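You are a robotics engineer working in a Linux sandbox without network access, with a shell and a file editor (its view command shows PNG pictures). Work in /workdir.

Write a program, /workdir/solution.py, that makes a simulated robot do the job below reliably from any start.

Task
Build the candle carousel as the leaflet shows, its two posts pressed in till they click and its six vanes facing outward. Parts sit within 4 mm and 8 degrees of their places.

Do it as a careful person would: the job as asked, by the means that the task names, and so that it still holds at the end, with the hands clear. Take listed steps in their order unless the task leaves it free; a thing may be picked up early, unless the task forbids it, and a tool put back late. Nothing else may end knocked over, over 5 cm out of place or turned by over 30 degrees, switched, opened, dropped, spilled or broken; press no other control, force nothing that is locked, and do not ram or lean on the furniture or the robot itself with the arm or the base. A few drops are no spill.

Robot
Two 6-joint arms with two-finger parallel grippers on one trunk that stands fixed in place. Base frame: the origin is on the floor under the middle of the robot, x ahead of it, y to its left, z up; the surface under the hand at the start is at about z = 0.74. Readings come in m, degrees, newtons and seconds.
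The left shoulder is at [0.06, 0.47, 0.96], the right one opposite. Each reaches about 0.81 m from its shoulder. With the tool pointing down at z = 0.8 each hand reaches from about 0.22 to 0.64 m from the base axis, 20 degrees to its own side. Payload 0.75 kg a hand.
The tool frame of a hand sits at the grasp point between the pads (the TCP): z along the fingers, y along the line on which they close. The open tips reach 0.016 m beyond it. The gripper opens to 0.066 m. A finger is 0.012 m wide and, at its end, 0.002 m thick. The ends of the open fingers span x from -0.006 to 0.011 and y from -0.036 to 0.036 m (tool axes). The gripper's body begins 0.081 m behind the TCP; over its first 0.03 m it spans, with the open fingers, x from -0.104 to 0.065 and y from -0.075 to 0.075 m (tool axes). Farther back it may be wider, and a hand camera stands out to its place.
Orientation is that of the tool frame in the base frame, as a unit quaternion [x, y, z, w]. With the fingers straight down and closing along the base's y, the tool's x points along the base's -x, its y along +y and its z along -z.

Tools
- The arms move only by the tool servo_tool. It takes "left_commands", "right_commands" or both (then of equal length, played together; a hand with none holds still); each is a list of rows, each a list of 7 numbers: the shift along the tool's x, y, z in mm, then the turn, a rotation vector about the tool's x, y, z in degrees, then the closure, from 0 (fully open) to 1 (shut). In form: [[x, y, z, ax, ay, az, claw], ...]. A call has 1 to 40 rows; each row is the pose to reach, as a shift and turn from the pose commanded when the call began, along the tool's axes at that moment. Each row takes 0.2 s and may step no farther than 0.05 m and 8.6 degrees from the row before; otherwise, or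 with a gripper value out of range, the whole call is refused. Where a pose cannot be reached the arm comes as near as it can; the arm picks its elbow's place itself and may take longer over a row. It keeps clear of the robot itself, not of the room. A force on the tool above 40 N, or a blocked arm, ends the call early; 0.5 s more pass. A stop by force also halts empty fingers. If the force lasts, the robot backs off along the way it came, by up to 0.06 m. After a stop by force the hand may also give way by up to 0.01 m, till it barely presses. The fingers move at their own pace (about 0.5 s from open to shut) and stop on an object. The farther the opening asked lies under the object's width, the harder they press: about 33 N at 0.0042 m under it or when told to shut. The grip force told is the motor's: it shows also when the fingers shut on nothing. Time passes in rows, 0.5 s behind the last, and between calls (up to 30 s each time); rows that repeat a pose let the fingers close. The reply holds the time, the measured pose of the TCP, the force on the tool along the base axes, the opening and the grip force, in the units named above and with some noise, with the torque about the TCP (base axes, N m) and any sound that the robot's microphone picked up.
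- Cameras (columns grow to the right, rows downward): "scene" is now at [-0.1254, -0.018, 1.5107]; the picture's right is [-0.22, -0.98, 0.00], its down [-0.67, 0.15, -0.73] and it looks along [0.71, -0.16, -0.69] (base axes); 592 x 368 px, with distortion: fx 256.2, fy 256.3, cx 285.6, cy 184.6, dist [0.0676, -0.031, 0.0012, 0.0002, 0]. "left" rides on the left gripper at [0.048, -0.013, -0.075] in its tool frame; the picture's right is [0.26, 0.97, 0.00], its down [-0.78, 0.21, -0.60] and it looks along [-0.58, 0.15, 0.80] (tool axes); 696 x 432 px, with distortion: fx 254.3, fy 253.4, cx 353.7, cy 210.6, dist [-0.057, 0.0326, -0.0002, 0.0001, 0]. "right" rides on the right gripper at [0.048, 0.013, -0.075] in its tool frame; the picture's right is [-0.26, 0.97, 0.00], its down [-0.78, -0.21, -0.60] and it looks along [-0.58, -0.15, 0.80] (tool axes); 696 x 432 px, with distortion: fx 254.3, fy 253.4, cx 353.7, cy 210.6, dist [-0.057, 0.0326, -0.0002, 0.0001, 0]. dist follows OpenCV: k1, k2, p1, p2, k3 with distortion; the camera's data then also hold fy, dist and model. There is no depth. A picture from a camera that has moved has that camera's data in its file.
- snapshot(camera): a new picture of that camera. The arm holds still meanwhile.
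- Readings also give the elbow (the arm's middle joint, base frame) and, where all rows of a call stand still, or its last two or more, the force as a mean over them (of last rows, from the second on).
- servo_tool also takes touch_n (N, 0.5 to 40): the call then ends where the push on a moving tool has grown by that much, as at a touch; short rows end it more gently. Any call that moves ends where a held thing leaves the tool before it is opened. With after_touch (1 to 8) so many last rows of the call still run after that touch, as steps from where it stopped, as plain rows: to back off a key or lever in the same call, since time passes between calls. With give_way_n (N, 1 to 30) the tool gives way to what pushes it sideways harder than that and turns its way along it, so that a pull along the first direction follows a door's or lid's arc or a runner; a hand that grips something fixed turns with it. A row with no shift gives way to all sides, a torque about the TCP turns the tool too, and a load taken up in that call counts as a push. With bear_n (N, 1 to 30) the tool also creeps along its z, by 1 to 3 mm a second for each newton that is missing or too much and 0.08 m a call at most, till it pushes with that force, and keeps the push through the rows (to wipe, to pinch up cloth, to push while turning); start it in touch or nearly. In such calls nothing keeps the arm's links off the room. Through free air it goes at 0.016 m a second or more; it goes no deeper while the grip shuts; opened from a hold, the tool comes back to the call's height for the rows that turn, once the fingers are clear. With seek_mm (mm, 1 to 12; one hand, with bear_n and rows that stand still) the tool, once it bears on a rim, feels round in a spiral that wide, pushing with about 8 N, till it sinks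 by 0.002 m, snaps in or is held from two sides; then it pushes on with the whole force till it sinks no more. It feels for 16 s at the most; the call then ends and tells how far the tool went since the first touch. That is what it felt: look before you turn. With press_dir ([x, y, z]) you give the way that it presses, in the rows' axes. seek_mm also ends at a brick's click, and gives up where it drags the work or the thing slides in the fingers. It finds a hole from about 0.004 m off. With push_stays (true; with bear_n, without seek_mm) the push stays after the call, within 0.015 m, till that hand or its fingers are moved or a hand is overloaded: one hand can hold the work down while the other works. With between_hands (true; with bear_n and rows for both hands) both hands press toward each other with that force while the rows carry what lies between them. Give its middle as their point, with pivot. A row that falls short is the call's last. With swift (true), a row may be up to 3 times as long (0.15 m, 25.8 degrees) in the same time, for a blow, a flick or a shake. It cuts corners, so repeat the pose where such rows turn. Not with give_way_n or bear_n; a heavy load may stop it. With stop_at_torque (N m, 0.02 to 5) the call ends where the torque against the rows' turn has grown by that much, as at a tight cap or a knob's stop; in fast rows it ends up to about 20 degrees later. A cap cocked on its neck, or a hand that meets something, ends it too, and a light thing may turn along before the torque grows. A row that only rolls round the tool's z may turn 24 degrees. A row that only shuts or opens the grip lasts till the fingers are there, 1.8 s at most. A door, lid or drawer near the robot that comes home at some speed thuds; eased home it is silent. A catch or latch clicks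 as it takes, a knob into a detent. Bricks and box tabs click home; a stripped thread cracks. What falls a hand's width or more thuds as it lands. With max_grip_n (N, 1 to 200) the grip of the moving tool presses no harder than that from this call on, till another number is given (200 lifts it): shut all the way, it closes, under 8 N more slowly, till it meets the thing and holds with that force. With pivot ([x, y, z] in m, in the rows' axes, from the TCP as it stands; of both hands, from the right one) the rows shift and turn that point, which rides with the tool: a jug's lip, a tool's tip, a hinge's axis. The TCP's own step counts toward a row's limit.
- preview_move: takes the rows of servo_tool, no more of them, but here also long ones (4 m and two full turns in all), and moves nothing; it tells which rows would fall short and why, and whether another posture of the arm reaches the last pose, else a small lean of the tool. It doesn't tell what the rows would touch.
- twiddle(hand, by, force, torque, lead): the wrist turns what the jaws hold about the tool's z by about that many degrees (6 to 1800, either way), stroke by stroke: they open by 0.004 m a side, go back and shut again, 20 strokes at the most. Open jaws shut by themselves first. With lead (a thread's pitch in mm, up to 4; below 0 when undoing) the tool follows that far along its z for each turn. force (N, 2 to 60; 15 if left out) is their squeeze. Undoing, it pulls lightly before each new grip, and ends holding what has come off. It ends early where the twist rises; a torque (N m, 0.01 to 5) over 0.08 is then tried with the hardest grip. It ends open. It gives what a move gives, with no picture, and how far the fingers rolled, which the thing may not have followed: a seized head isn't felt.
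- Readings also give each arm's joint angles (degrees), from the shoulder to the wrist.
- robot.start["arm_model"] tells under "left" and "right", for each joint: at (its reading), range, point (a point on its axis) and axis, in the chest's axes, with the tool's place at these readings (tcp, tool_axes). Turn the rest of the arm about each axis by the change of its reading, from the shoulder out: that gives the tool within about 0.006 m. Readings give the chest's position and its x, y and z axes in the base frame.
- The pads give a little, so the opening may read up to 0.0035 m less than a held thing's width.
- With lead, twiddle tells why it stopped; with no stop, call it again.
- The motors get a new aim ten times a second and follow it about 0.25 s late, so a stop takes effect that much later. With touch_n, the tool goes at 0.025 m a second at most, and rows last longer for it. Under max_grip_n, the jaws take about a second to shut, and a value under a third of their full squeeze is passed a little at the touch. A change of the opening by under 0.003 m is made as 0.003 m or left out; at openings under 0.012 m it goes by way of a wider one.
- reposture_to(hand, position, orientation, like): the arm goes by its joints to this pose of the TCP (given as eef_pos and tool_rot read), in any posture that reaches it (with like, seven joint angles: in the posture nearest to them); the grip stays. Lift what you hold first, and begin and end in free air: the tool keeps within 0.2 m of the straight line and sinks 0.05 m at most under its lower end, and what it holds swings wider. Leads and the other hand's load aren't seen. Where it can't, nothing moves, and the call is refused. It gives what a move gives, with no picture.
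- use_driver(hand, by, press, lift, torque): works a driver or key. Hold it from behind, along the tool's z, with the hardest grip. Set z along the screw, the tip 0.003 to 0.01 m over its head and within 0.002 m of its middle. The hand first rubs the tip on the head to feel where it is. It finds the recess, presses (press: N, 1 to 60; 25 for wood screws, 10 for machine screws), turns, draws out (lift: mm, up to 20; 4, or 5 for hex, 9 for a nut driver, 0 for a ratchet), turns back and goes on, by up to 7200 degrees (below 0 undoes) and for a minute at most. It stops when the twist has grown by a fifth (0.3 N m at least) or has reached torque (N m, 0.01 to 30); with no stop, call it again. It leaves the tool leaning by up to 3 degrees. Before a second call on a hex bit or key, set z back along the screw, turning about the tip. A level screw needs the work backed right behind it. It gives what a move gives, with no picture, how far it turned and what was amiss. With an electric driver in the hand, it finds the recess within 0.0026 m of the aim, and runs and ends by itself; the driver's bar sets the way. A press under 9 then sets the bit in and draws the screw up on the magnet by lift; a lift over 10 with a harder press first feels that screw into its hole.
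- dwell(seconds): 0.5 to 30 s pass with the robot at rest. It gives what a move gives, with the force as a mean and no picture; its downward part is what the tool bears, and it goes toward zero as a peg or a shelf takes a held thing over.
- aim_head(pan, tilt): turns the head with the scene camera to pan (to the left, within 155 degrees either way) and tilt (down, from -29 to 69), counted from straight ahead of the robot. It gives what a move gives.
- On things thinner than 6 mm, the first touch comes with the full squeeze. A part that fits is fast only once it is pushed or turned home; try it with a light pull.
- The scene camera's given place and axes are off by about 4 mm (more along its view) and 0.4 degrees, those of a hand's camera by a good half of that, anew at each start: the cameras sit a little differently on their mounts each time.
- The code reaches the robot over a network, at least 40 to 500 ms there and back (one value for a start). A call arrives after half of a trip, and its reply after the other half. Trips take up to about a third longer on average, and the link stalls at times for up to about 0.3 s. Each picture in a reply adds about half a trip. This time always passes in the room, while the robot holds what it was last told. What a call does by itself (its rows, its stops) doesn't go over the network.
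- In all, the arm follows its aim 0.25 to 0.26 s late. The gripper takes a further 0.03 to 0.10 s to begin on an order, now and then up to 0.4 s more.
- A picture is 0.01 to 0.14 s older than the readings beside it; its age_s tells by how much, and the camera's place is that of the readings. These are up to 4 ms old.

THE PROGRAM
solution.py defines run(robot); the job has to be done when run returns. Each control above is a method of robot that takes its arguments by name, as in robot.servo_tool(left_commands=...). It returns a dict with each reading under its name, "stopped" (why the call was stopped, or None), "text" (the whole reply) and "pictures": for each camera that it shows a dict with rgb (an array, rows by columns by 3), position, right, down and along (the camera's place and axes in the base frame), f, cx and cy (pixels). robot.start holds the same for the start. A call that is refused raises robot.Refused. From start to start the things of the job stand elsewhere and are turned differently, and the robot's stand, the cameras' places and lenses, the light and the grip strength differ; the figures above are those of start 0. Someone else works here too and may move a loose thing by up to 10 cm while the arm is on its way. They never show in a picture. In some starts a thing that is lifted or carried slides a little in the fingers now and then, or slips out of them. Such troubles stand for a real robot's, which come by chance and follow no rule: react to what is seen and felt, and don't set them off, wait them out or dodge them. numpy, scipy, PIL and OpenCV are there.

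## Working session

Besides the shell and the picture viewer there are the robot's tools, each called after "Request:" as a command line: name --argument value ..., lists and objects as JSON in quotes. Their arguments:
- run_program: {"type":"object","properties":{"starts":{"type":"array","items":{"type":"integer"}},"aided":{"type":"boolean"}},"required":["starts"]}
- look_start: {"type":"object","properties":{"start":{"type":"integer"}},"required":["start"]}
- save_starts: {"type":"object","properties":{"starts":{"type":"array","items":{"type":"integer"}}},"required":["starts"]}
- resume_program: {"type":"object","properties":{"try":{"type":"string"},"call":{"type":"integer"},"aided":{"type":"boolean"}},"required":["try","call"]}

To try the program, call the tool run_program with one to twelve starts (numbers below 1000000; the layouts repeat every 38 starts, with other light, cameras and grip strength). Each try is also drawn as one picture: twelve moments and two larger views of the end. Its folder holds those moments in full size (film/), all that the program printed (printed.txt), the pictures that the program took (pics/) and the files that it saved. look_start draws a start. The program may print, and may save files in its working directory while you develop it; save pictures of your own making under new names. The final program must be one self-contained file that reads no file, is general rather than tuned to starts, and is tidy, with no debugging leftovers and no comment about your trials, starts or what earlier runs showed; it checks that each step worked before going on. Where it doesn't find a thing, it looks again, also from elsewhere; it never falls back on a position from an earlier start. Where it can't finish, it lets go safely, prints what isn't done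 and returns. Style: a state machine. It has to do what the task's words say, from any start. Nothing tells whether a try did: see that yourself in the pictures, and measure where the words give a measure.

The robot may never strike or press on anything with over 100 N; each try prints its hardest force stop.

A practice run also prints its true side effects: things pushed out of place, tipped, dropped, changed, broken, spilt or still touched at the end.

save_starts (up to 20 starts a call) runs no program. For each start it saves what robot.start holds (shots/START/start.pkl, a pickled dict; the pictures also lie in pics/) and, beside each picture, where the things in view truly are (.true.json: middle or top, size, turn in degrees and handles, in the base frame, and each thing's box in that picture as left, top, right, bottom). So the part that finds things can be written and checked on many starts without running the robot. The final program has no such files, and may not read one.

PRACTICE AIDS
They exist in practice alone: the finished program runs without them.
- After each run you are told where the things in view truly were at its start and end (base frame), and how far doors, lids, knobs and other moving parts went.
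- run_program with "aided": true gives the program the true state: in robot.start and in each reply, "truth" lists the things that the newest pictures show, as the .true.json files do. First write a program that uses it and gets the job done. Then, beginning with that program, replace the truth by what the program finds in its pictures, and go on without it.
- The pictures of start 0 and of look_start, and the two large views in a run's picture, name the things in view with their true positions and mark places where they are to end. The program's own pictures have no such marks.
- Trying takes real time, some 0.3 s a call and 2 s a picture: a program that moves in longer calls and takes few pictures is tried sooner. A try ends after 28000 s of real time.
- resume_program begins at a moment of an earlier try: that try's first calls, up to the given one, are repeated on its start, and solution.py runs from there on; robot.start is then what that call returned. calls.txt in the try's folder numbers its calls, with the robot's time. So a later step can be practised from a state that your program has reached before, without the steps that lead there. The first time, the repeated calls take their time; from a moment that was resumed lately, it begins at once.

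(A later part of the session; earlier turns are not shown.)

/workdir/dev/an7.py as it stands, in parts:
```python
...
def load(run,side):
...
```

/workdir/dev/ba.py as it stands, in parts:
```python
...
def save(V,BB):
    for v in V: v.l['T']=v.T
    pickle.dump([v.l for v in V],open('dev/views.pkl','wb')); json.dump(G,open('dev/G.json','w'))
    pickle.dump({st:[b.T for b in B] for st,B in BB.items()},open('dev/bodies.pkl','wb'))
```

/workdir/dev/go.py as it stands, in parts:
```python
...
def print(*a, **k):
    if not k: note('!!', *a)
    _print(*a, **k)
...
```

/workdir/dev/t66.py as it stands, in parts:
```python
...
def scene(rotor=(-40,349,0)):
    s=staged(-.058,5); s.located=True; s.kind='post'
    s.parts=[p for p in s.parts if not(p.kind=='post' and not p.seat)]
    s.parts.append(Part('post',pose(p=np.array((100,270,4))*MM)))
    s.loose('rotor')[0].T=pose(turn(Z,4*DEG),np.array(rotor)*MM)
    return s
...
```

View /tmp/m323b.png

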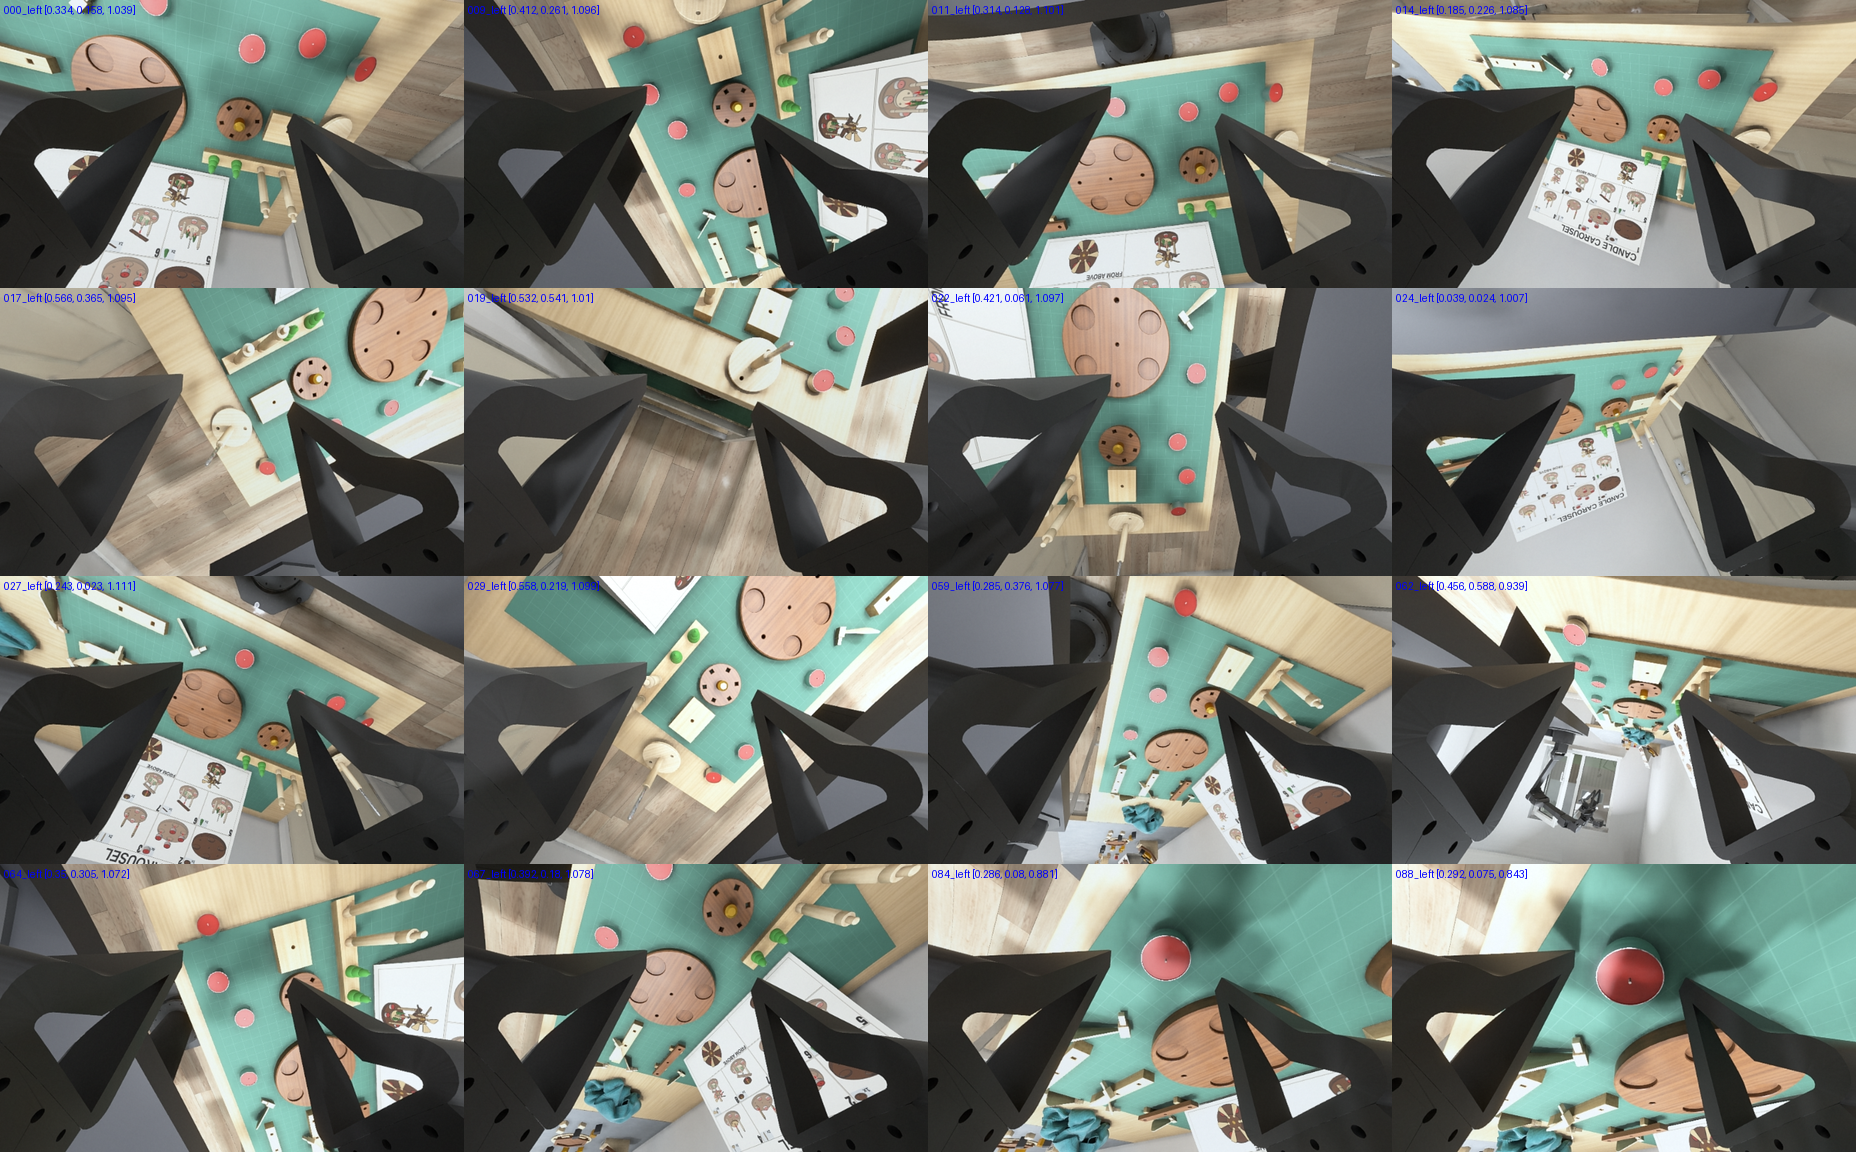

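```bash
cd /workdir; ls runs | grep -E "start(19|57|95|133|171|209|247|285|323)$"; ls shots | tr '\n' ' ' | cut -c1-600; echo; python - <<'E'
import json,glob,os
for s in (19,57,95,133,171,209,247,285):
    for f in glob.glob(f'shots/{s}/pics/*scene.true.json'):
        j=json.load(open(f))
        th=j if isinstance(j,list) else j.get('things',j)
        for t in th:
            if 'rotor' in json.dumps(t): print(s,json.dumps(t)[:300])
E
cd runs/040_start323; python - <<'E'
from PIL import Image, ImageDraw
import json
fs=['034_right','037_right','039_right','042_right','044_right','047_right','049_right','052_right','054_right']
W=Image.new('RGB',(3*620,3*385))
for i,f in enumerate(fs):
    im=Image.open('pics/'+f+'.png').convert('RGB').resize((620,385),Image.LANCZOS)
    j=json.load(open('pics/'+f+'.json'))
    ImageDraw.Draw(im).text((4,4),f+' '+str([round(v,3) for v in j.get('position',[])]),fill=(0,0,255))
    W.paste(im,((i%3)*620,(i//3)*385))
W.save('/tmp/m323c.png')
E
```

```text
027_start19
029_start57
031_start95
040_start323
0 1 10 11 12 13 14 15 16 17 18 19 2 20 200 201 202 203 204 205 206 207 208 209 21 210 211 212 213 214 215 216 217 218 219 22 220 221 222 223 224 225 226 227 228 229 23 230 231 232 233 234 235 236 237 238 239 24 240 241 242 243 244 245 246 247 248 249 25 250 251 252 253 254 255 256 257 258 259 26 27 28 29 3 30 31 32 33 34 35 36 37 4 5 6 66 7 8 9 

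19 {"name": "carousel rotor", "centre": [0.468, 0.392, 0.814], "size": [0.086, 0.086, 0.16], "yaw": -114.0, "tilt": 21, "foot_top_z": [0.72, 0.908], "box": [183, 162, 217, 200]}
209 {"name": "carousel rotor", "centre": [0.468, 0.394, 0.814], "size": [0.086, 0.086, 0.16], "yaw": -114.0, "tilt": 22, "foot_top_z": [0.719, 0.908], "box": [153, 149, 196, 193]}
247 {"name": "carousel rotor", "centre": [0.468, 0.394, 0.814], "size": [0.086, 0.086, 0.16], "yaw": -114.0, "tilt": 21, "foot_top_z": [0.719, 0.908], "box": [197, 130, 231, 169]}
```

View /tmp/m323c.png

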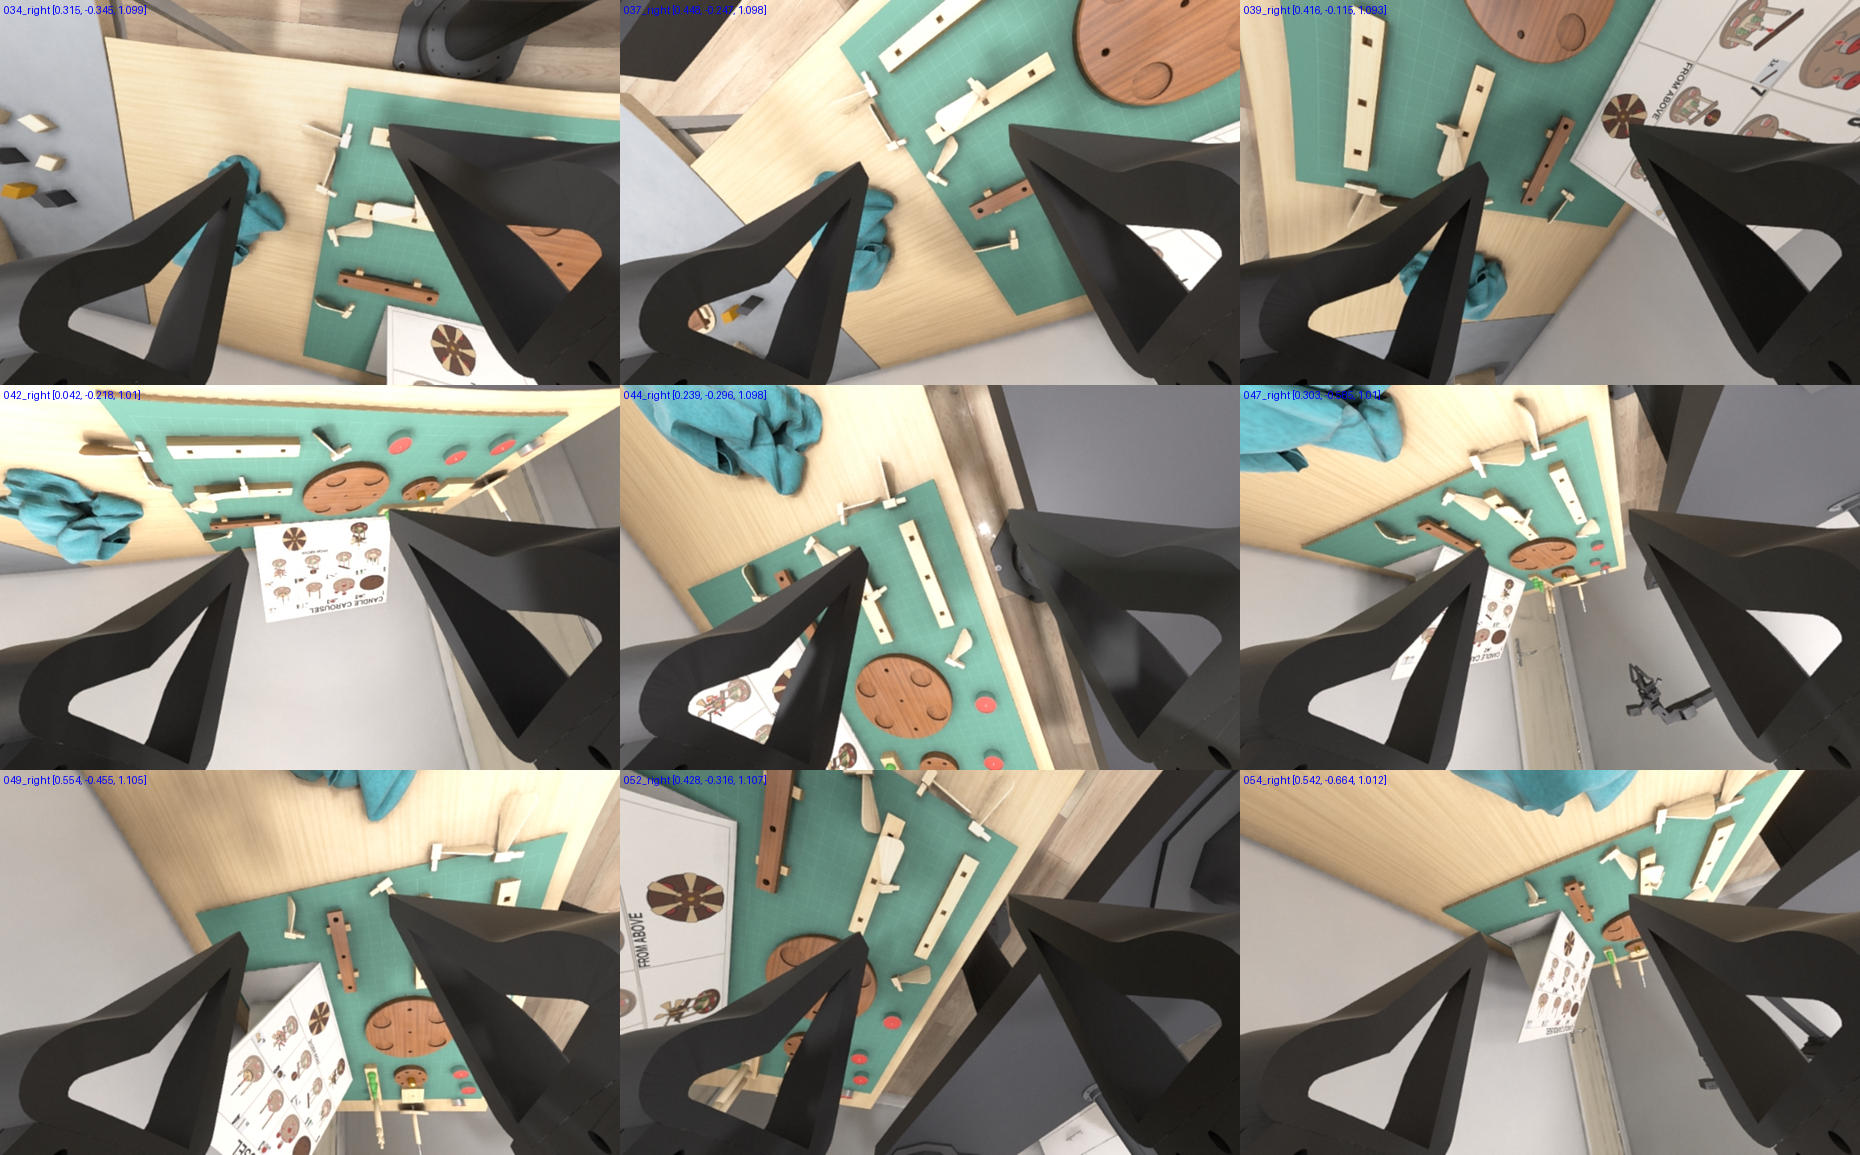

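Request:
save_starts --starts '[323]'

```text
shots/323: start.pkl, pics/000_scene.true.json, pics/000_right.true.json, pics/000_left.true.json
```

```bash
cd /workdir; cat dev/rp.py | head -70; for r in 027_start19 029_start57 031_start95; do echo == $r; grep -i -n "rotor" runs/$r/printed.txt | head -8 | cut -c1-220; tail -1 runs/$r/printed.txt | cut -c1-200; done; grep -n "def \|^class " src/g_shop.py src/i_job.py src/e_arm.py src/f_plan.py | cut -c1-140
```

```text
"""rp.py RUN START LAST: the first stock-taking again, from a run's saved pictures"""
exec(open('dev/rs.py').read())
import json,glob,os,time
from PIL import Image
np.set_printoptions(precision=2,suppress=True,linewidth=200)
run,start=sys.argv[1],sys.argv[2]
def note(*a): print(*[f'{x:.2f}' if isinstance(x,float) else x for x in a],flush=True)
def pic(f):
    d=json.load(open(f[:-4]+'.json')); d['rgb']=np.array(Image.open(f).convert('RGB')); return d
files=sorted(glob.glob(f'runs/{run}/pics/*.png'),key=lambda f:int(os.path.basename(f).split('_')[0]))
num=lambda f:int(os.path.basename(f).split('_')[0])
class R:
    start=pickle.load(open(f'shots/{start}/start.pkl','rb')); next=None
    def snapshot(s,camera): return dict(pictures={camera:pic(R.next)})
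S=Builder(R())
for a in S.arms: a.q=a.rest
R.next=[f for f in files if 'scene' in f][1]; S.located=S.find_kit(); print('kit',inv(S.deck.T)[:3,3])
def shots(a,b):
    out=[]
    for f in files:
        if a<=num(f)<=b and 'scene' not in f:
            arm=S.arms['right' in f]; arm.other.q=arm.other.rest; R.next=f; out.append(S.shoot(arm))
    return out
spots=grid((0.24,0.04),(0.42,0.04),(0,1)); spots=spots[LEAFLET.distance(spots+Z*0.015,0.01)>0]
kinds=sorted(COUNTS,key=lambda kind:kind not in('post','tree','bridge'))
_judge=Workshop.judge
def judge(s,kind,T,views,doubt):
    m,p=_judge(s,kind,T,views,doubt)
    if kind in VERB and m>.3: print('      judge',kind,'%.2f'%m,p.T[:3,3]/MM,p.T[:3,2],flush=True)
    return m,p
Workshop.judge=judge; VERB=('post',)
if len(sys.argv)>3:
    views=shots(1,int(sys.argv[3])); print(len(views),'views'); t=time.time()
    print(S.search(kinds,views,spots,S.likely,CLEAR),'%.0fs'%(time.time()-t))
    if len(sys.argv)>4:
        VERB=('post','tealight'); views+=shots(int(sys.argv[3])+1,int(sys.argv[4])); print(S.search(kinds,views,spots,S.likely,.5))
== 027_start19
1:fetch: a rotor is not where it was
build_in: the left arm finds no way
== 029_start57
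3:fetch: a rotor is not where it was
19:align: no hand can turn the rotor
inspect: the right arm fell short
== 031_start95
The carousel is built.
src/g_shop.py:7:class Part(Body):
src/g_shop.py:8:    def __init__(self, kind, T):
src/g_shop.py:21:class Workshop:
src/g_shop.py:24:    def __init__(self, robot):
src/g_shop.py:36:    def carry(self):
src/g_shop.py:43:    def things(self, *without):
src/g_shop.py:47:    def obstacles(self, arm, berth=BERTH):
src/g_shop.py:50:    def screen(self, view, doubt=0.0):
src/g_shop.py:60:    def find_kit(self):
src/g_shop.py:78:    def shoot(self, arm):
src/g_shop.py:108:    def balance(self, view, known):
src/g_shop.py:117:    def travel(self, arm, q):
src/g_shop.py:129:    def park(self, arm):
src/g_shop.py:138:    def whim(self, cost):
src/g_shop.py:141:    def in_sight(self, arm, q, points):
src/g_shop.py:148:    def vantage(self, arm, marks, unlike, more=()):
src/g_shop.py:173:    def peer(self, arm, marks, views, more=()):
src/g_shop.py:180:    def tour(self, arm, spots, distances, count, views):
src/g_shop.py:204:    def judge(self, kind, T, views, doubt):
src/g_shop.py:219:    def has_room(self, part, threaded):
src/g_shop.py:225:    def missing(self, kind):
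src/g_shop.py:228:    def search(self, kinds, views, spots, likely, least):
src/g_shop.py:232:        def weigh(kind, poses, doubt, threaded):
src/g_shop.py:239:        def admit(least):
src/g_shop.py:259:    def refit(self, parts, views, holds, reaches=(6, 4, 3, 2, 2)):
src/g_shop.py:275:    def riders(self, parent):
src/g_shop.py:278:    def survey(self, views, watched=()):
src/g_shop.py:304:    def find_spin(self, parent, views):
src/g_shop.py:315:    def find_turn(self, rotor, views):
src/g_shop.py:335:    def spin(self, part, by):
src/g_shop.py:342:    def feel(self, arm, views):
src/g_shop.py:348:        def settled(T):
src/i_job.py:12:def seats():
src/i_job.py:27:def top_of(part):
src/i_job.py:31:class Builder(Hands):
src/i_job.py:34:    def __init__(self, robot):
src/i_job.py:42:    def built(self, kind):
src/i_job.py:45:    def loose(self, kind):
src/i_job.py:48:    def distance_to(self, part):
src/i_job.py:52:    def due(self):
src/i_job.py:57:    def open_seats(self, kind):
src/i_job.py:61:    def parent_of(self, seat):
src/i_job.py:64:    def home(self, seat):
src/i_job.py:67:    def holder(self):
src/i_job.py:70:    def askew(self, kind, T):
src/i_job.py:74:    def drift(self, part):
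src/i_job.py:78:    def crooked(self, spin, shift):
src/i_job.py:84:    def to_align(self):
src/i_job.py:89:    def sits(self, part, seat, leeway=1.0):
src/i_job.py:99:    def vacant(self, kind):
src/i_job.py:103:    def engage(self, part, seat):
src/i_job.py:113:    def attach(self, part, seat):
src/i_job.py:119:    def settle(self, part):
src/i_job.py:129:    def likely(self, kind):
src/i_job.py:135:    def start_afresh(self):
src/i_job.py:140:    def pegs(self, bridge):
src/i_job.py:151:    def goals(self, part, may_turn):
src/i_job.py:168:    def endings(self, arm, grasps, goals, short=0.0):
src/i_job.py:173:    def prospects(self, kind, goals):
src/i_job.py:189:    def taking(self, part, *without):
src/i_job.py:194:    def picking(self, part, later):
src/i_job.py:203:    def choose(self):
src/i_job.py:221:    def look_round(self):
src/i_job.py:231:    def take_stock(self):
src/i_job.py:251:    def seek(self):
src/i_job.py:269:    def fetch(self):
src/i_job.py:287:    def make_way(self):
src/i_job.py:309:    def prise(self):
src/i_job.py:327:    def forget(self):
src/i_job.py:334:    def set_down(self):
src/i_job.py:339:    def deliver(self):
src/i_job.py:368:    def build_in(self):
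src/i_job.py:375:        def home():
src/i_job.py:379:        def mouth():
src/i_job.py:383:        def look():
src/i_job.py:421:    def click(self):
src/i_job.py:432:    def align(self):
src/i_job.py:442:    def inspect(self):
src/i_job.py:466:    def undone(self):
src/i_job.py:471:    def mend(self):
src/i_job.py:489:    def examine(self):
src/i_job.py:499:    def wind_up(self):
src/i_job.py:513:    def run(self):
src/e_arm.py:18:def links(q):
src/e_arm.py:27:def joints_for(T):
src/e_arm.py:39:def jacobian(q):
src/e_arm.py:43:def lead(q, slack):
src/e_arm.py:51:def hand_bodies(T, opening, berth=0.0):
src/e_arm.py:56:class Trouble(Exception):
src/e_arm.py:60:class Arm:
src/e_arm.py:63:    def __init__(self, robot, side):
src/e_arm.py:83:    def read(self, reply):
src/e_arm.py:89:    def servo(self, rows, **options):
src/e_arm.py:100:    def links(self, q=None, errors=None):
src/e_arm.py:105:    def tool(self, q=None):
src/e_arm.py:108:    def lens(self, errors=None):
src/e_arm.py:112:    def solve(self, T):
src/e_arm.py:117:    def bodies(self, berth=0.0):
src/e_arm.py:122:    def camera(self, q):
src/e_arm.py:128:    def vagueness(self):
src/e_arm.py:133:    def learn(self, q, T, spread):
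src/e_arm.py:145:    def send(self, goals):
src/e_arm.py:165:    def follow(self, path, speed=1.0):
src/e_arm.py:187:    def postures(self, *poses):
src/e_arm.py:199:    def line(self, *poses, speed=0.25):
src/e_arm.py:202:    def peck(self, T, lift, learning):
src/e_arm.py:218:    def sink(self, shift, force=np.zeros(3), twist=np.eye(4)):
src/e_arm.py:226:    def torques(self, force):
src/e_arm.py:231:    def bear(self, force):
src/e_arm.py:239:    def relax(self):
src/e_arm.py:251:    def grip(self, opening, force=200):
src/f_plan.py:12:def pinches(point, width, tilts, depths, R=np.eye(3), cost=0.0, firm=True, sides=(0,)):
src/f_plan.py:20:def grasps_of(kind):
src/f_plan.py:58:def clearance(shape, T, obstacles, far):
src/f_plan.py:77:def hand_room(T, opening, obstacles, far):
src/f_plan.py:92:def arm_room(arm, q, opening, obstacles, far, load=None):
src/f_plan.py:103:def strain(q):
src/f_plan.py:111:def backed(T, by=BACK_OFF):
src/f_plan.py:115:def slanted(arm, part, chance, count=30000):
src/f_plan.py:128:def reaching(arm, places, grasps, rise, obstacles, care=1):
src/f_plan.py:148:def pairings(kind):
src/f_plan.py:158:def meeting(T, width, others, widths):
src/f_plan.py:170:def route(arm, goal, obstacles, margin, chance):
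src/f_plan.py:176:    def clear(a, b):
src/f_plan.py:183:    def shortened(path):
src/f_plan.py:210:def facing(point, distances, elevations, rolls=(0, 45, -45, 90, -90, 180)):
```

```bash
cd /workdir; sed -n 1,60p src/g_shop.py; sed -n 106,258p src/g_shop.py; sed -n 218,268p src/i_job.py; sed -n 90,102p src/f_plan.py; sed -n 168,225p src/f_plan.py
```

```text
# ----------------------------------------------------------------------------- the workshop

CLEAR = 0.6  # the merit from which a part counts as found beyond doubt
OVERTURNED = about(Z * BLADE_HEIGHT * MM, turn(X, np.pi))  # leaves a vane's blade in place, with the peg on its other side


class Part(Body):
    def __init__(self, kind, T):
        super().__init__(SHAPES[kind], T)
        self.kind = kind
        self.grasp = None   # its pose in the frame of the tool that holds it
        self.width = None   # where it is held
        self.seat = None    # where it has been built in
        self.parent = None  # the part that it rides on, at the pose `local`
        self.local = None
        self.stance = None  # the `local` that it is known to keep, but for its spin
        self.clicked = False
        self.failures = 0   # of threading it in with the present grasp, or of pressing it home


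class Workshop:
    """The robot and what it knows of the bench."""

    def __init__(self, robot):
        self.robot = robot
        self.arms = [Arm(robot, side) for side in SHOULDERS]
        self.arms[0].other, self.arms[1].other = self.arms[::-1]
        self.kit, self.room = Body(KIT, np.eye(4)), Body(ROOM, np.eye(4))  # the kit holds the base till that may shift
        self.deck, self.base = Body(DECK, np.eye(4)), Part("base", np.eye(4))
        self.parts = []
        self.lost = []     # parts that are to be looked for, as they were last seen
        self.chance = np.random.default_rng(0)
        self.setbacks = 0  # in the step at hand; they make the choices vary
        self.unknown = [Body(HAZE, np.eye(4))]

    def carry(self):
        for arm in self.arms:
            if arm.held:
                arm.held.T = arm.tool() @ arm.held.grasp
        for part in sorted((part for part in self.parts if part.parent), key=lambda part: part.seat.number):
            part.T = part.parent.T @ part.local

    def things(self, *without):
        self.carry()
        return [self.kit, self.room, self.deck] + [part for part in (self.base, *self.parts) if part not in without]

    def obstacles(self, arm, berth=BERTH):
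        return self.things(arm.held) + self.unknown + arm.other.bodies(berth)

    def screen(self, view, doubt=0.0):
        """Tells a view where the robot stands in it; `doubt` widens the other arm's share."""
        for arm in self.arms:
            for body in arm.bodies():
                own = view.arm is arm
                if not own or body.shape in FINGERS:
                    body.halo += 0 if own else doubt
                    view.screens.append(body)
        view.screens.append(self.deck)

    def find_kit(self):
        return view

    def balance(self, view, known):
        """Takes a hand camera's colour cast out of its picture, by the colour that the mat has had in it so far."""
        tint = view.tint(view.pixels(grid((0.18, 0.03), (0.33, 0.03), (0, 1)) + Z * MM, [Body(KIT_ITEMS, np.eye(4)), *known]))
        if len(tint) > 30:
            red, green = np.median(tint[:, :2], 0) - MAT_TINT
            view.arm.gains.append(np.array([-red, 0, green]) - (green - red) / 3)
        if view.arm.gains:
            view.gains = np.median(view.arm.gains, 0)

    def travel(self, arm, q):
        if not np.isfinite(q).all():
            raise Trouble(f"the {arm.side} arm does not reach so far")
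        apart = arm_room(arm, np.array([arm.q, q]), arm.opening, arm.other.bodies(), 0.04).min()
        obstacles = self.obstacles(arm, np.clip(apart - 0.01, 0, BERTH))
        path = route(arm, q, obstacles, 0.015, self.chance) or route(arm, q, self.obstacles(arm, 0), 0.006, self.chance)
        if path is None:
            raise Trouble(f"the {arm.side} arm finds no way")
        arm.follow(path, 0.7 if arm.held else 1.0)
        if norm(arm.tool()[:3, 3] - arm.tool(q)[:3, 3]) > 0.025:
            raise Trouble(f"the {arm.side} arm fell short")

    def park(self, arm):
        """Takes an arm to its rest; the other one goes first where it stands in the way and has the freer way itself."""
        if np.abs(arm.q - arm.rest).max() > 10 * DEG:
            own, other = (arm_room(each, np.linspace(each.q, each.rest, 16), each.opening, each.other.bodies(), 0.02).min()
                          for each in (arm, arm.other))
            if own < min(other - 0.01, 0):
                self.travel(arm.other, arm.other.rest)
            self.travel(arm, arm.rest)

    def whim(self, cost):
        return cost + 0.4 * min(self.setbacks, 4) * self.chance.random(np.shape(cost))

    def in_sight(self, arm, q, points):
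        """For each posture, which points would lie in the picture of the hand's camera, and not behind its fingers."""
        blank = View(self.robot.start["pictures"][arm.side], arm.lens())
        blank.free &= ~blank.covered(hand_bodies(np.eye(4), arm.opening)[:2], 15)
        uv, depth = blank.project(points, arm.tool(q) @ arm.lens())
        return blank.at(blank.free, uv, False) & (depth > 0.05)

    def vantage(self, arm, marks, unlike, more=()):
        """The posture from which the arm's camera sees some points well, or None.

        `unlike` lists places that it should look crosswise to, each with how much that matters.
        """
        point = marks.mean(0)
        T = facing(point, (0.05, 0.08, 0.12, 0.18, 0.25), (5, 20, 35, 50))
        q = arm.solve(T)
        q, eye = (values[np.isfinite(q).all(1)] for values in (q, apply(T, arm.lens()[:3, 3])))
        cost = 0.4 * strain(q) + 8 * norm(eye - point) + 0.1 * norm(q - arm.q)
        cost = self.whim(cost + sum(weight * (unit(eye - point) @ unit(place - point)) ** 2 for place, weight in unlike))
        few, obstacles = np.argsort(cost)[:1000], self.obstacles(arm) + list(more)
        few = few[arm_room(arm, q[few], arm.opening, obstacles, 0.03, arm.held) > 0.025][:150]
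        best, least = None, np.inf
        for i, hidden in zip(few, ~self.in_sight(arm, q[few], marks) if len(few) else ()):
            if cost[i] + 6 * hidden.mean() < least:
                for body in obstacles:
                    if body is not arm.other.held:
                        local = apply(inv(body.T), marks)
                        outside = body.shape.distance(local, MM) > 0
                        hidden |= outside & body.shape.hides(local, apply(inv(body.T), eye[i]), body.halo)
                if cost[i] + 6 * hidden.mean() < least:
                    best, least = q[i], cost[i] + 6 * hidden.mean()
        return best

    def peer(self, arm, marks, views, more=()):
        """Adds a picture of some points, taken from the side and crosswise to the last one."""
        q = self.vantage(arm, marks, [(marks.mean(0) + Z, 2)] + [(view.T[:3, 3], 6) for view in views[-1:]], more)
        if q is not None:
            self.travel(arm, q)
            views.append(self.shoot(arm))

    def tour(self, arm, spots, distances, count, views):
        """Adds up to `count` pictures that show the spots best from where the views so far do not."""
        points = self.chance.permutation(spots)[:30]
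        T = np.vstack([facing(point, distances, (50, 70, 85))[k % 3::3] for k, point in enumerate(points)])
        q = arm.solve(T)
        q = q[strain(q) < 1.5]
        q = q[::1 + len(q) // 1200]
        margin = 0.025 + min(2 * arm.vagueness(), 0.035)
        q = q[arm_room(arm, q, arm.opening, self.obstacles(arm), margin + 0.01, arm.held) > margin]
        rays = apply(arm.tool(q), arm.lens()[:3, 3])[:, None] - spots
        gain = self.in_sight(arm, q, spots) / (1 + (norm(rays) / 0.4) ** 4)
        counted = 0
        for _ in range(count if len(q) else 0):
            for view in views[counted:]:
                ray = view.T[:3, 3] - spots
                shown = view.at(view.free, view.project(spots)[0], False) & view.shows(spots, self.parts)
                alike = np.maximum(np.sum(unit(rays) * unit(ray), -1), 0) ** 6
                gain = gain * (1 - shown / (1 + (norm(ray) / 0.5) ** 4) * (0.5 + 0.45 * alike))
            counted = len(views)
            worth = gain.sum(1) / (1 + 0.3 * strain(q) + 0.1 * norm(q - arm.q))
            self.travel(arm, q[np.argmax(worth)])
            views.append(self.shoot(arm))
            gain[np.argmax(worth)] = 0

    def judge(self, kind, T, views, doubt):
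        """Fits a part, guessed within `doubt` mm, to the pictures; gives it with its merit."""
        part, bodies = Part(kind, T), [body for body in self.things() if body is not self.room]
        seeing = [views[i] for i in witnesses(views, apply(T, part.shape.middle + Z * 0.012), self.parts, 6)]
        if not seeing:
            return 0, part
        if kind in PERIODS:
            self.find_spin(part, seeing)
        part.prior, part.hold = part.T, holding(doubt, 8, lever=part.T[:3, :3] @ part.shape.middle)
        fit(seeing, [part], bodies, (5, 4, 3, 2, 2))
        part.hold = None
        merit, count = verdict(part, seeing, bodies)
        support = clearance(part.shape, part.T[None], self.things(), 0.02)[0]
        return merit * count / (count + 6) - 0.03 * max(support / MM - 1.5, 0), part

    def has_room(self, part, threaded):
        """Whether a part that seems to be found is none of those known and, unless `threaded`, reaches into none."""
        cores = apply(part.T, np.array(COLOURS[part.kind][1]) * MM)
        shared = (np.mean(other.shape.distance(apply(inv(other.T), cores), 0.01) < 1 * MM) for other in self.parts)
        return max(shared, default=0) < 0.5 and (threaded or clearance(part.shape, part.T[None], self.parts, MM) > -2.5 * MM)

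    def missing(self, kind):
        return COUNTS[kind] - sum(part.kind == kind for part in self.parts)

    def search(self, kinds, views, spots, likely, least):
        """Finds missing parts at some likely poses or in the racks, and else near some spots; the clearest first."""
        found = []

        def weigh(kind, poses, doubt, threaded):
            for T in poses:
                merit, part = self.judge(kind, T, views, doubt)
                found.append((merit, part, threaded))
                if kind == "vane" and merit > 0.45:
                    found.append((*self.judge(kind, part.T @ OVERTURNED, views, 2), False))

        def admit(least):
            for merit, part, threaded in sorted(found, key=lambda find: -find[0]):
                if merit > least and self.missing(part.kind) and self.has_room(part, threaded):
                    note("    admit", part.kind, merit, part.T[:3, 3] / MM, part.T[:3, 2])
                    self.parts.append(part)

        for kind in filter(self.missing, kinds):
            racked = [pose(turn(Z, spin * DEG), np.array(at) * MM) for *at, spin in RACKED.get(kind, ())]
            found += [(*self.judge(kind, T, views, (3, 3, 0.5)), False) for T in racked]
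            weigh(kind, likely(kind), 3, True)
            admit(CLEAR)
        for kind in filter(self.missing, kinds):
            shelves = [self.kit, self.base, *(part for part in self.parts if part.seat)]
            guessed = [(score, T) for score, T in guesses(kind, views, spots, [self.kit, self.base, *self.parts], shelves)
                       if clearance(SHAPES[kind], T[None], self.parts, MM) > -5 * MM]
            weigh(kind, distinct(kind, guessed, 8 + 6 * self.missing(kind)), 4, False)
            admit(CLEAR)
        admit(least)
        return not any(map(self.missing, kinds))

            return "align"
        return "fetch" if self.loose(self.kind) else "take_stock"

    def look_round(self):
        for arm in self.arms:
            arm.follow([arm.rest])
        for pan, tilt in ((0, 52), (-10, 46), (10, 56)):
            self.robot.aim_head(pan=pan, tilt=tilt)
            self.located = self.find_kit()
            if self.located:
                return "choose"
        raise Trouble("the mat with the base is not in sight")

    def take_stock(self):
        """Looks over the whole bench for the parts that are not known."""
        views, spots = [], grid((0.24, 0.04), (0.42, 0.04), (0, 1))
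        spots = spots[LEAFLET.distance(spots + Z * 0.015, 0.01) > 0]
        for count, distances, least in ((9, (0.22, 0.27), CLEAR), (4, (0.18, 0.24), max(0.5 - 0.03 * self.setbacks, 0.4))):
            for arm in self.arms:
                self.park(arm.other)
                self.reopen(arm, FULL_OPENING)
                self.tour(arm, spots[spots[:, 1] * SHOULDERS[arm.side][1] > -0.01] + Z * 0.015, distances, count, views)
            kinds = sorted(COUNTS, key=lambda kind: kind not in ("post", "tree", "bridge"))
            if self.search(kinds, views, spots, self.likely, least):
                break
        note([(p.kind, np.rint(p.T[:3, 3] / MM).tolist()) for p in self.parts])
        self.unknown, self.lost, self.kit.shape = [], [], BENCH
        for part in [part for kind in COUNTS for part in self.loose(kind)]:
            self.settle(part)
        if self.open_seats(self.kind) and not self.loose(self.kind):
            raise Trouble(f"a {self.kind} is not found")
        return "choose"

    def seek(self):
        """Looks for a lost part round where it was last seen, and else all over the bench."""
        lost = self.lost[-1]
        near = apply(lost.T, lost.shape.middle) * [1, 1, 0]
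        views, spots = [], near + grid((0.12, 0.04), (0.12, 0.04), (0, 1))
        for arm, least in zip(sorted(self.arms, key=lambda arm: norm(arm.stand[:3, 3] - near)), (CLEAR, 0.5)):
            self.park(arm.other)
            self.reopen(arm, FULL_OPENING)
            self.tour(arm, spots + Z * 0.015, (0.18, 0.24), 4, views)
            self.survey(views, self.built("rotor") + self.built("hub"))
            if self.search([lost.kind], views, spots, self.likely, least):
                note("  found", self.parts[-1].T[:3, 3] / MM, self.parts[-1].T[:3, 2], lost.T[:3, 3] / MM)
                self.lost = [part for part in self.lost if part.kind != lost.kind]
                for part in self.loose(lost.kind):
                    self.settle(part)
                return "choose"
        return "take_stock"



def arm_room(arm, q, opening, obstacles, far, load=None):
    """How far the arm, and a part that it holds, stay from the obstacles and from its own shoulder at each posture."""
    upper, fore, tool = arm.links(q)
    wrist, tip = apply(tool, -Z * HAND) - upper[:, :3, 3], (tool - upper)[:, :3, 3]
    room = np.min([hand_room(tool, opening, obstacles, far), norm(wrist[:, :2]) - 0.08, norm(tip) - 0.2], 0)
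    for shape, T in [(FOREARM, fore), (UPPER_ARM, upper)] + ([(load.shape, tool @ load.grasp)] if load else []):
        on = room > 0
        room[on] = np.minimum(room[on], clearance(shape, T[on], obstacles, far))
    return room




def route(arm, goal, obstacles, margin, chance):
    """Joint postures that lead the arm clear of the obstacles to a goal, or None."""
    levers = np.array([0.6, 0.6, 0.45, 0.2, 0.2, 0.12])
    ends = np.array([arm.q, goal])
    at_ends, places = arm_room(arm, ends, arm.opening, obstacles, margin, arm.held), arm.tool(ends)[:, :3, 3]

    def clear(a, b):
        q = np.linspace(a, b, 2 + int(np.abs(b - a) @ levers / 0.014))[1:]
        from_ends = norm(arm.tool(q)[:, None, :3, 3] - places)
        needed = np.minimum((np.minimum(at_ends, 0.8 * at_ends) - 1 * MM + margin * from_ends / 0.15).min(1), 0.9 * margin)
        return all(np.all(arm_room(arm, q[k::4], arm.opening, obstacles, margin, arm.held) > needed[k::4])
                   for k in range(min(4, len(q))))

    def shortened(path):
        if len(path) < 3:
            return path[1:]
        k = next(k for k in range(len(path) - 1, 0, -1) if k == 1 or clear(path[0], path[k]))
        return [path[k]] + shortened(path[k:])

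    if clear(*ends):
        return [goal]
    trees = [[[q]] for q in ends]  # the ways that lead out from either end
    for attempt in range(300):
        own, other = trees[attempt % 2], trees[1 - attempt % 2]
        way = own[chance.integers(len(own))]
        if chance.random() < 0.5:
            T = backed(arm.tool(way[-1]), chance.uniform(0, 0.06))
            q = arm.solve(shifted(T, chance.normal(size=3) * 0.015 + Z * chance.uniform(0, 0.08)))
        else:
            lift = chance.uniform(0, 30) * np.array([0, -1, 0.4, 0, 0.3, 0])
            q = np.clip(way[-1] + (lift + chance.normal(size=6) * min(attempt / 4, 15)) * DEG, *LIMITS)
        if np.isfinite(q).all() and clear(way[-1], q):
            own.append(way + [q])
            for meet in (other[0], other[-1], max(other, key=lambda way: arm.tool(way[-1])[2, 3]))[:len(other)]:
                if clear(q, meet[-1]):
                    path = own[-1] + meet[::-1]
                    return shortened(path[::-1] if attempt % 2 else path)
    return None


def facing(point, distances, elevations, rolls=(0, 45, -45, 90, -90, 180)):
    """Tool poses from which the hand's camera sees a point beyond the fingertips."""
    ways = itertools.product(np.arange(0, 360, 20), elevations, rolls, distances)
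    azimuth, elevation, roll, distance = np.array(list(ways), float).T
    R = euler("ZYZ", azimuth * DEG, (elevation - 90) * DEG, roll * DEG) @ DOWN
    return pose(R, point - (R @ np.c_[0.02 + 0 * distance, 0 * distance, distance][..., None])[..., 0])
```

```bash
cd /workdir; cat dev/rs.py; sed -n 1,16p src/e_arm.py; sed -n 83,99p src/e_arm.py; sed -n 145,186p src/e_arm.py; time python dev/rp.py 040_start323 323 54 2>&1 | tail -40 | cut -c1-200
```

```text
"""offline access to a saved state: s=state(run,n)"""
import sys; __name__='p'; exec(open('dev/p1.py').read())
def state(run,n):
    class Up(pickle.Unpickler):
        def persistent_load(s,name): return Fake() if name=='ROBOT' else eval(name,globals())
    return Up(open(f'/workdir/runs/{run}/state_{n:04d}.pkl','rb')).load()
# ----------------------------------------------------------------------------- arms

SHOULDERS = {"left": np.array([0.06, 0.47, 0.96]), "right": np.array([0.06, -0.47, 0.96])}
UPPER, BEND, FORE, HAND = np.hypot(0.3, 0.05955), np.arctan2(0.05955, 0.3), 0.3, 0.1997
LIMITS = np.array([[-120, -95, 20, -160, 10, -168], [120, 69, 140, 160, 120, 168]]) * DEG
FULL_OPENING = 0.066
BERTH = 0.017                                                   # the robot's own guard keeps its arms this far apart
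TIP = np.array([2.0, 0, 16]) * MM                               # the middle of the fingertips in the tool frame
STIFFNESS = np.array([140, 280, 400, 85, 130, 85])              # N m a radian
MASSES = (0.8, (0, 0, 0.18)), (0.75, (0, 0, 0.15)), (0.85, (-0.008, 0, -0.115))
SAG = np.array([0, 0.17, 0.1, 0.6, 0.45, 0.6]) * DEG            # for each N m of weight
FRICTION = np.array([0.13, 0.55, 0.38, 0.18, 0.22, 0.18]) * DEG
LOADED_FRICTION = np.array([0, 0.075, 0, 0, 0, 0]) * DEG
CALIBRATION = np.array([7 * MM] * 3 + [0.6 * DEG] * 3 + [3 * DEG] * 6 + [2 * MM] * 3 + [0.25 * DEG] * 3)
STEADINESS = np.diag([0.3 * MM] * 3 + [0.06 * DEG] * 3) ** 2

    def read(self, reply):
        self.reply = reply
        self.reading = pose(Rotation.from_quat(reply[self.side + "_tool_rot"]).as_matrix(), reply[self.side + "_eef_pos"])
        self.q = joints_for(inv(self.shoulder) @ self.reading)
        self.opening = reply[self.side + "_grip_width"]

    def servo(self, rows, **options):
        """Plays rows, and tells why they ended early if they did."""
        reply = self.robot.servo_tool(**{self.side + "_commands": rows}, **options)
        self.read(reply)
        self.other.read(reply)
        self.clicks += "snap" in reply["text"]
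        if reply["stopped"] or "out of reach" in reply["text"]:
            self.slack, self.aim = np.zeros(6), self.q
            return reply["stopped"] or "out of reach"
        return None

    def send(self, goals):
        """Moves the joints' aims through the given ones, a row each where the rows' limits allow."""
        aims = [self.aim]
        for goal in goals:
            for n in itertools.count(1):
                steps = np.linspace(aims[-1], goal, n + 1)
                T = links(steps)[2]
                step = gap(T[1:], T[:-1])
                if norm(step[:, :3]).max() < 0.049 and norm(step[:, 3:]).max() < 8.4 * DEG:
                    break
            aims += list(steps[1:])
        T = links(np.array(aims))[2]
        for first in range(0, len(T) - 1, 40):
            rows = inv(T[first]) @ T[first + 1:first + 41]
            rows = np.c_[rows[:, :3, 3] / MM, turn_of(rows[:, :3, :3]) / DEG, np.full(len(rows), self.claw)]
            self.aim = aims[first + len(rows)]
            stop = self.servo(rows.tolist())
            if stop:
                raise Trouble(f"the {self.side} arm was stopped: {stop}")

    def follow(self, path, speed=1.0):
        """Moves through joint readings, taking up each joint's friction the way it is to go."""
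        path = np.vstack([self.q, path])
        fine = np.vstack([np.linspace(a, b, 8, endpoint=False) for a, b in zip(path, path[1:])] + [path[-1]])
        T = links(fine)[2]
        step = gap(T[1:], T[:-1])
        length = np.r_[0, np.cumsum(np.maximum(norm(step[:, :3]) / 0.044, norm(step[:, 3:]) / (7.6 * DEG)) + 1e-9)]
        pace = np.ones(int(np.ceil(length[-1] / speed)))
        pace = np.r_[0.5, pace, 0.5, 0.2] if len(pace) > 1 and speed > 0.2 else pace
        marks = np.r_[0, np.cumsum(pace)] / pace.sum() * length[-1]
        rows = np.stack([np.interp(marks, length, column) for column in fine.T], 1)
        slack = [self.slack]
        for change in np.diff(rows, axis=0):
            slack.append(slack[-1] + np.clip(np.abs(change) / (0.06 * DEG), 0, 1) * (np.sign(change) - slack[-1]))
        self.slack = slack[-1]
        self.send(rows + lead(rows, np.array([slack[1]] + slack[1:])))
        idle = lead(self.q, 0)
        moved = ((self.q - path[0]) * self.slack > 0.2 * DEG) & (np.abs(self.slack) > 0.7)
        felt = np.clip((self.aim - self.q - idle) / (lead(self.q, 1) - idle), -1, 1)
        self.slack = np.where(moved, np.sign(self.slack), felt)
        self.aim = self.q + lead(self.q, self.slack)

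kit [ 0.47 -0.01  0.75]
18 views
      judge post 0.69 [101.09 321.32   3.93] [-0.01 -0.01  1.  ]
      judge post 0.75 [100.7  270.12   3.9 ] [-0. -0.  1.]
    admit post 0.75 [100.7  270.12   3.9 ] [-0. -0.  1.]
    admit post 0.69 [101.09 321.32   3.93] [-0.01 -0.01  1.  ]
    admit tree 0.81 [100.44 165.1    9.11] [-0.01  0.    1.  ]
    admit tree 0.80 [100.39 215.19   9.1 ] [-0.  0.  1.]
    admit bridge 0.92 [ 110.17 -225.06   11.96] [-0.01  0.    1.  ]
    admit tealight 0.87 [-152.03   43.94   -0.11] [-0.01  0.01  1.  ]
    admit tealight 0.84 [-149.91  268.94   -0.88] [-0.02 -0.04  1.  ]
    admit tealight 0.80 [-137.29  359.86   -2.79] [-0.01  0.32  0.95]
    admit tealight 0.63 [-119.66  185.74    3.83] [-0.38  0.04  0.93]
    admit hub 0.85 [ -1.09 197.07  -0.08] [0. 0. 1.]
    admit vane 0.81 [  50.8  -322.84    7.03] [-0.89 -0.46  0.02]
    admit vane 0.81 [-138.85  -38.07    7.01] [ 0.68 -0.73  0.02]
    admit vane 0.76 [ -60.26 -218.51    1.76] [0.66 0.16 0.73]
    admit vane 0.76 [ -40.25 -339.61    7.62] [-0.19 -0.94 -0.27]
    admit vane 0.65 [-151.72 -337.16    8.53] [ 0.99 -0.14 -0.07]
    admit vane 0.63 [ 172.71 -272.07    1.82] [ 0.91 -0.37  0.2 ]
False 91s
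real	1m36.284s
user	2m8.749s
sys	0m1.822s
```

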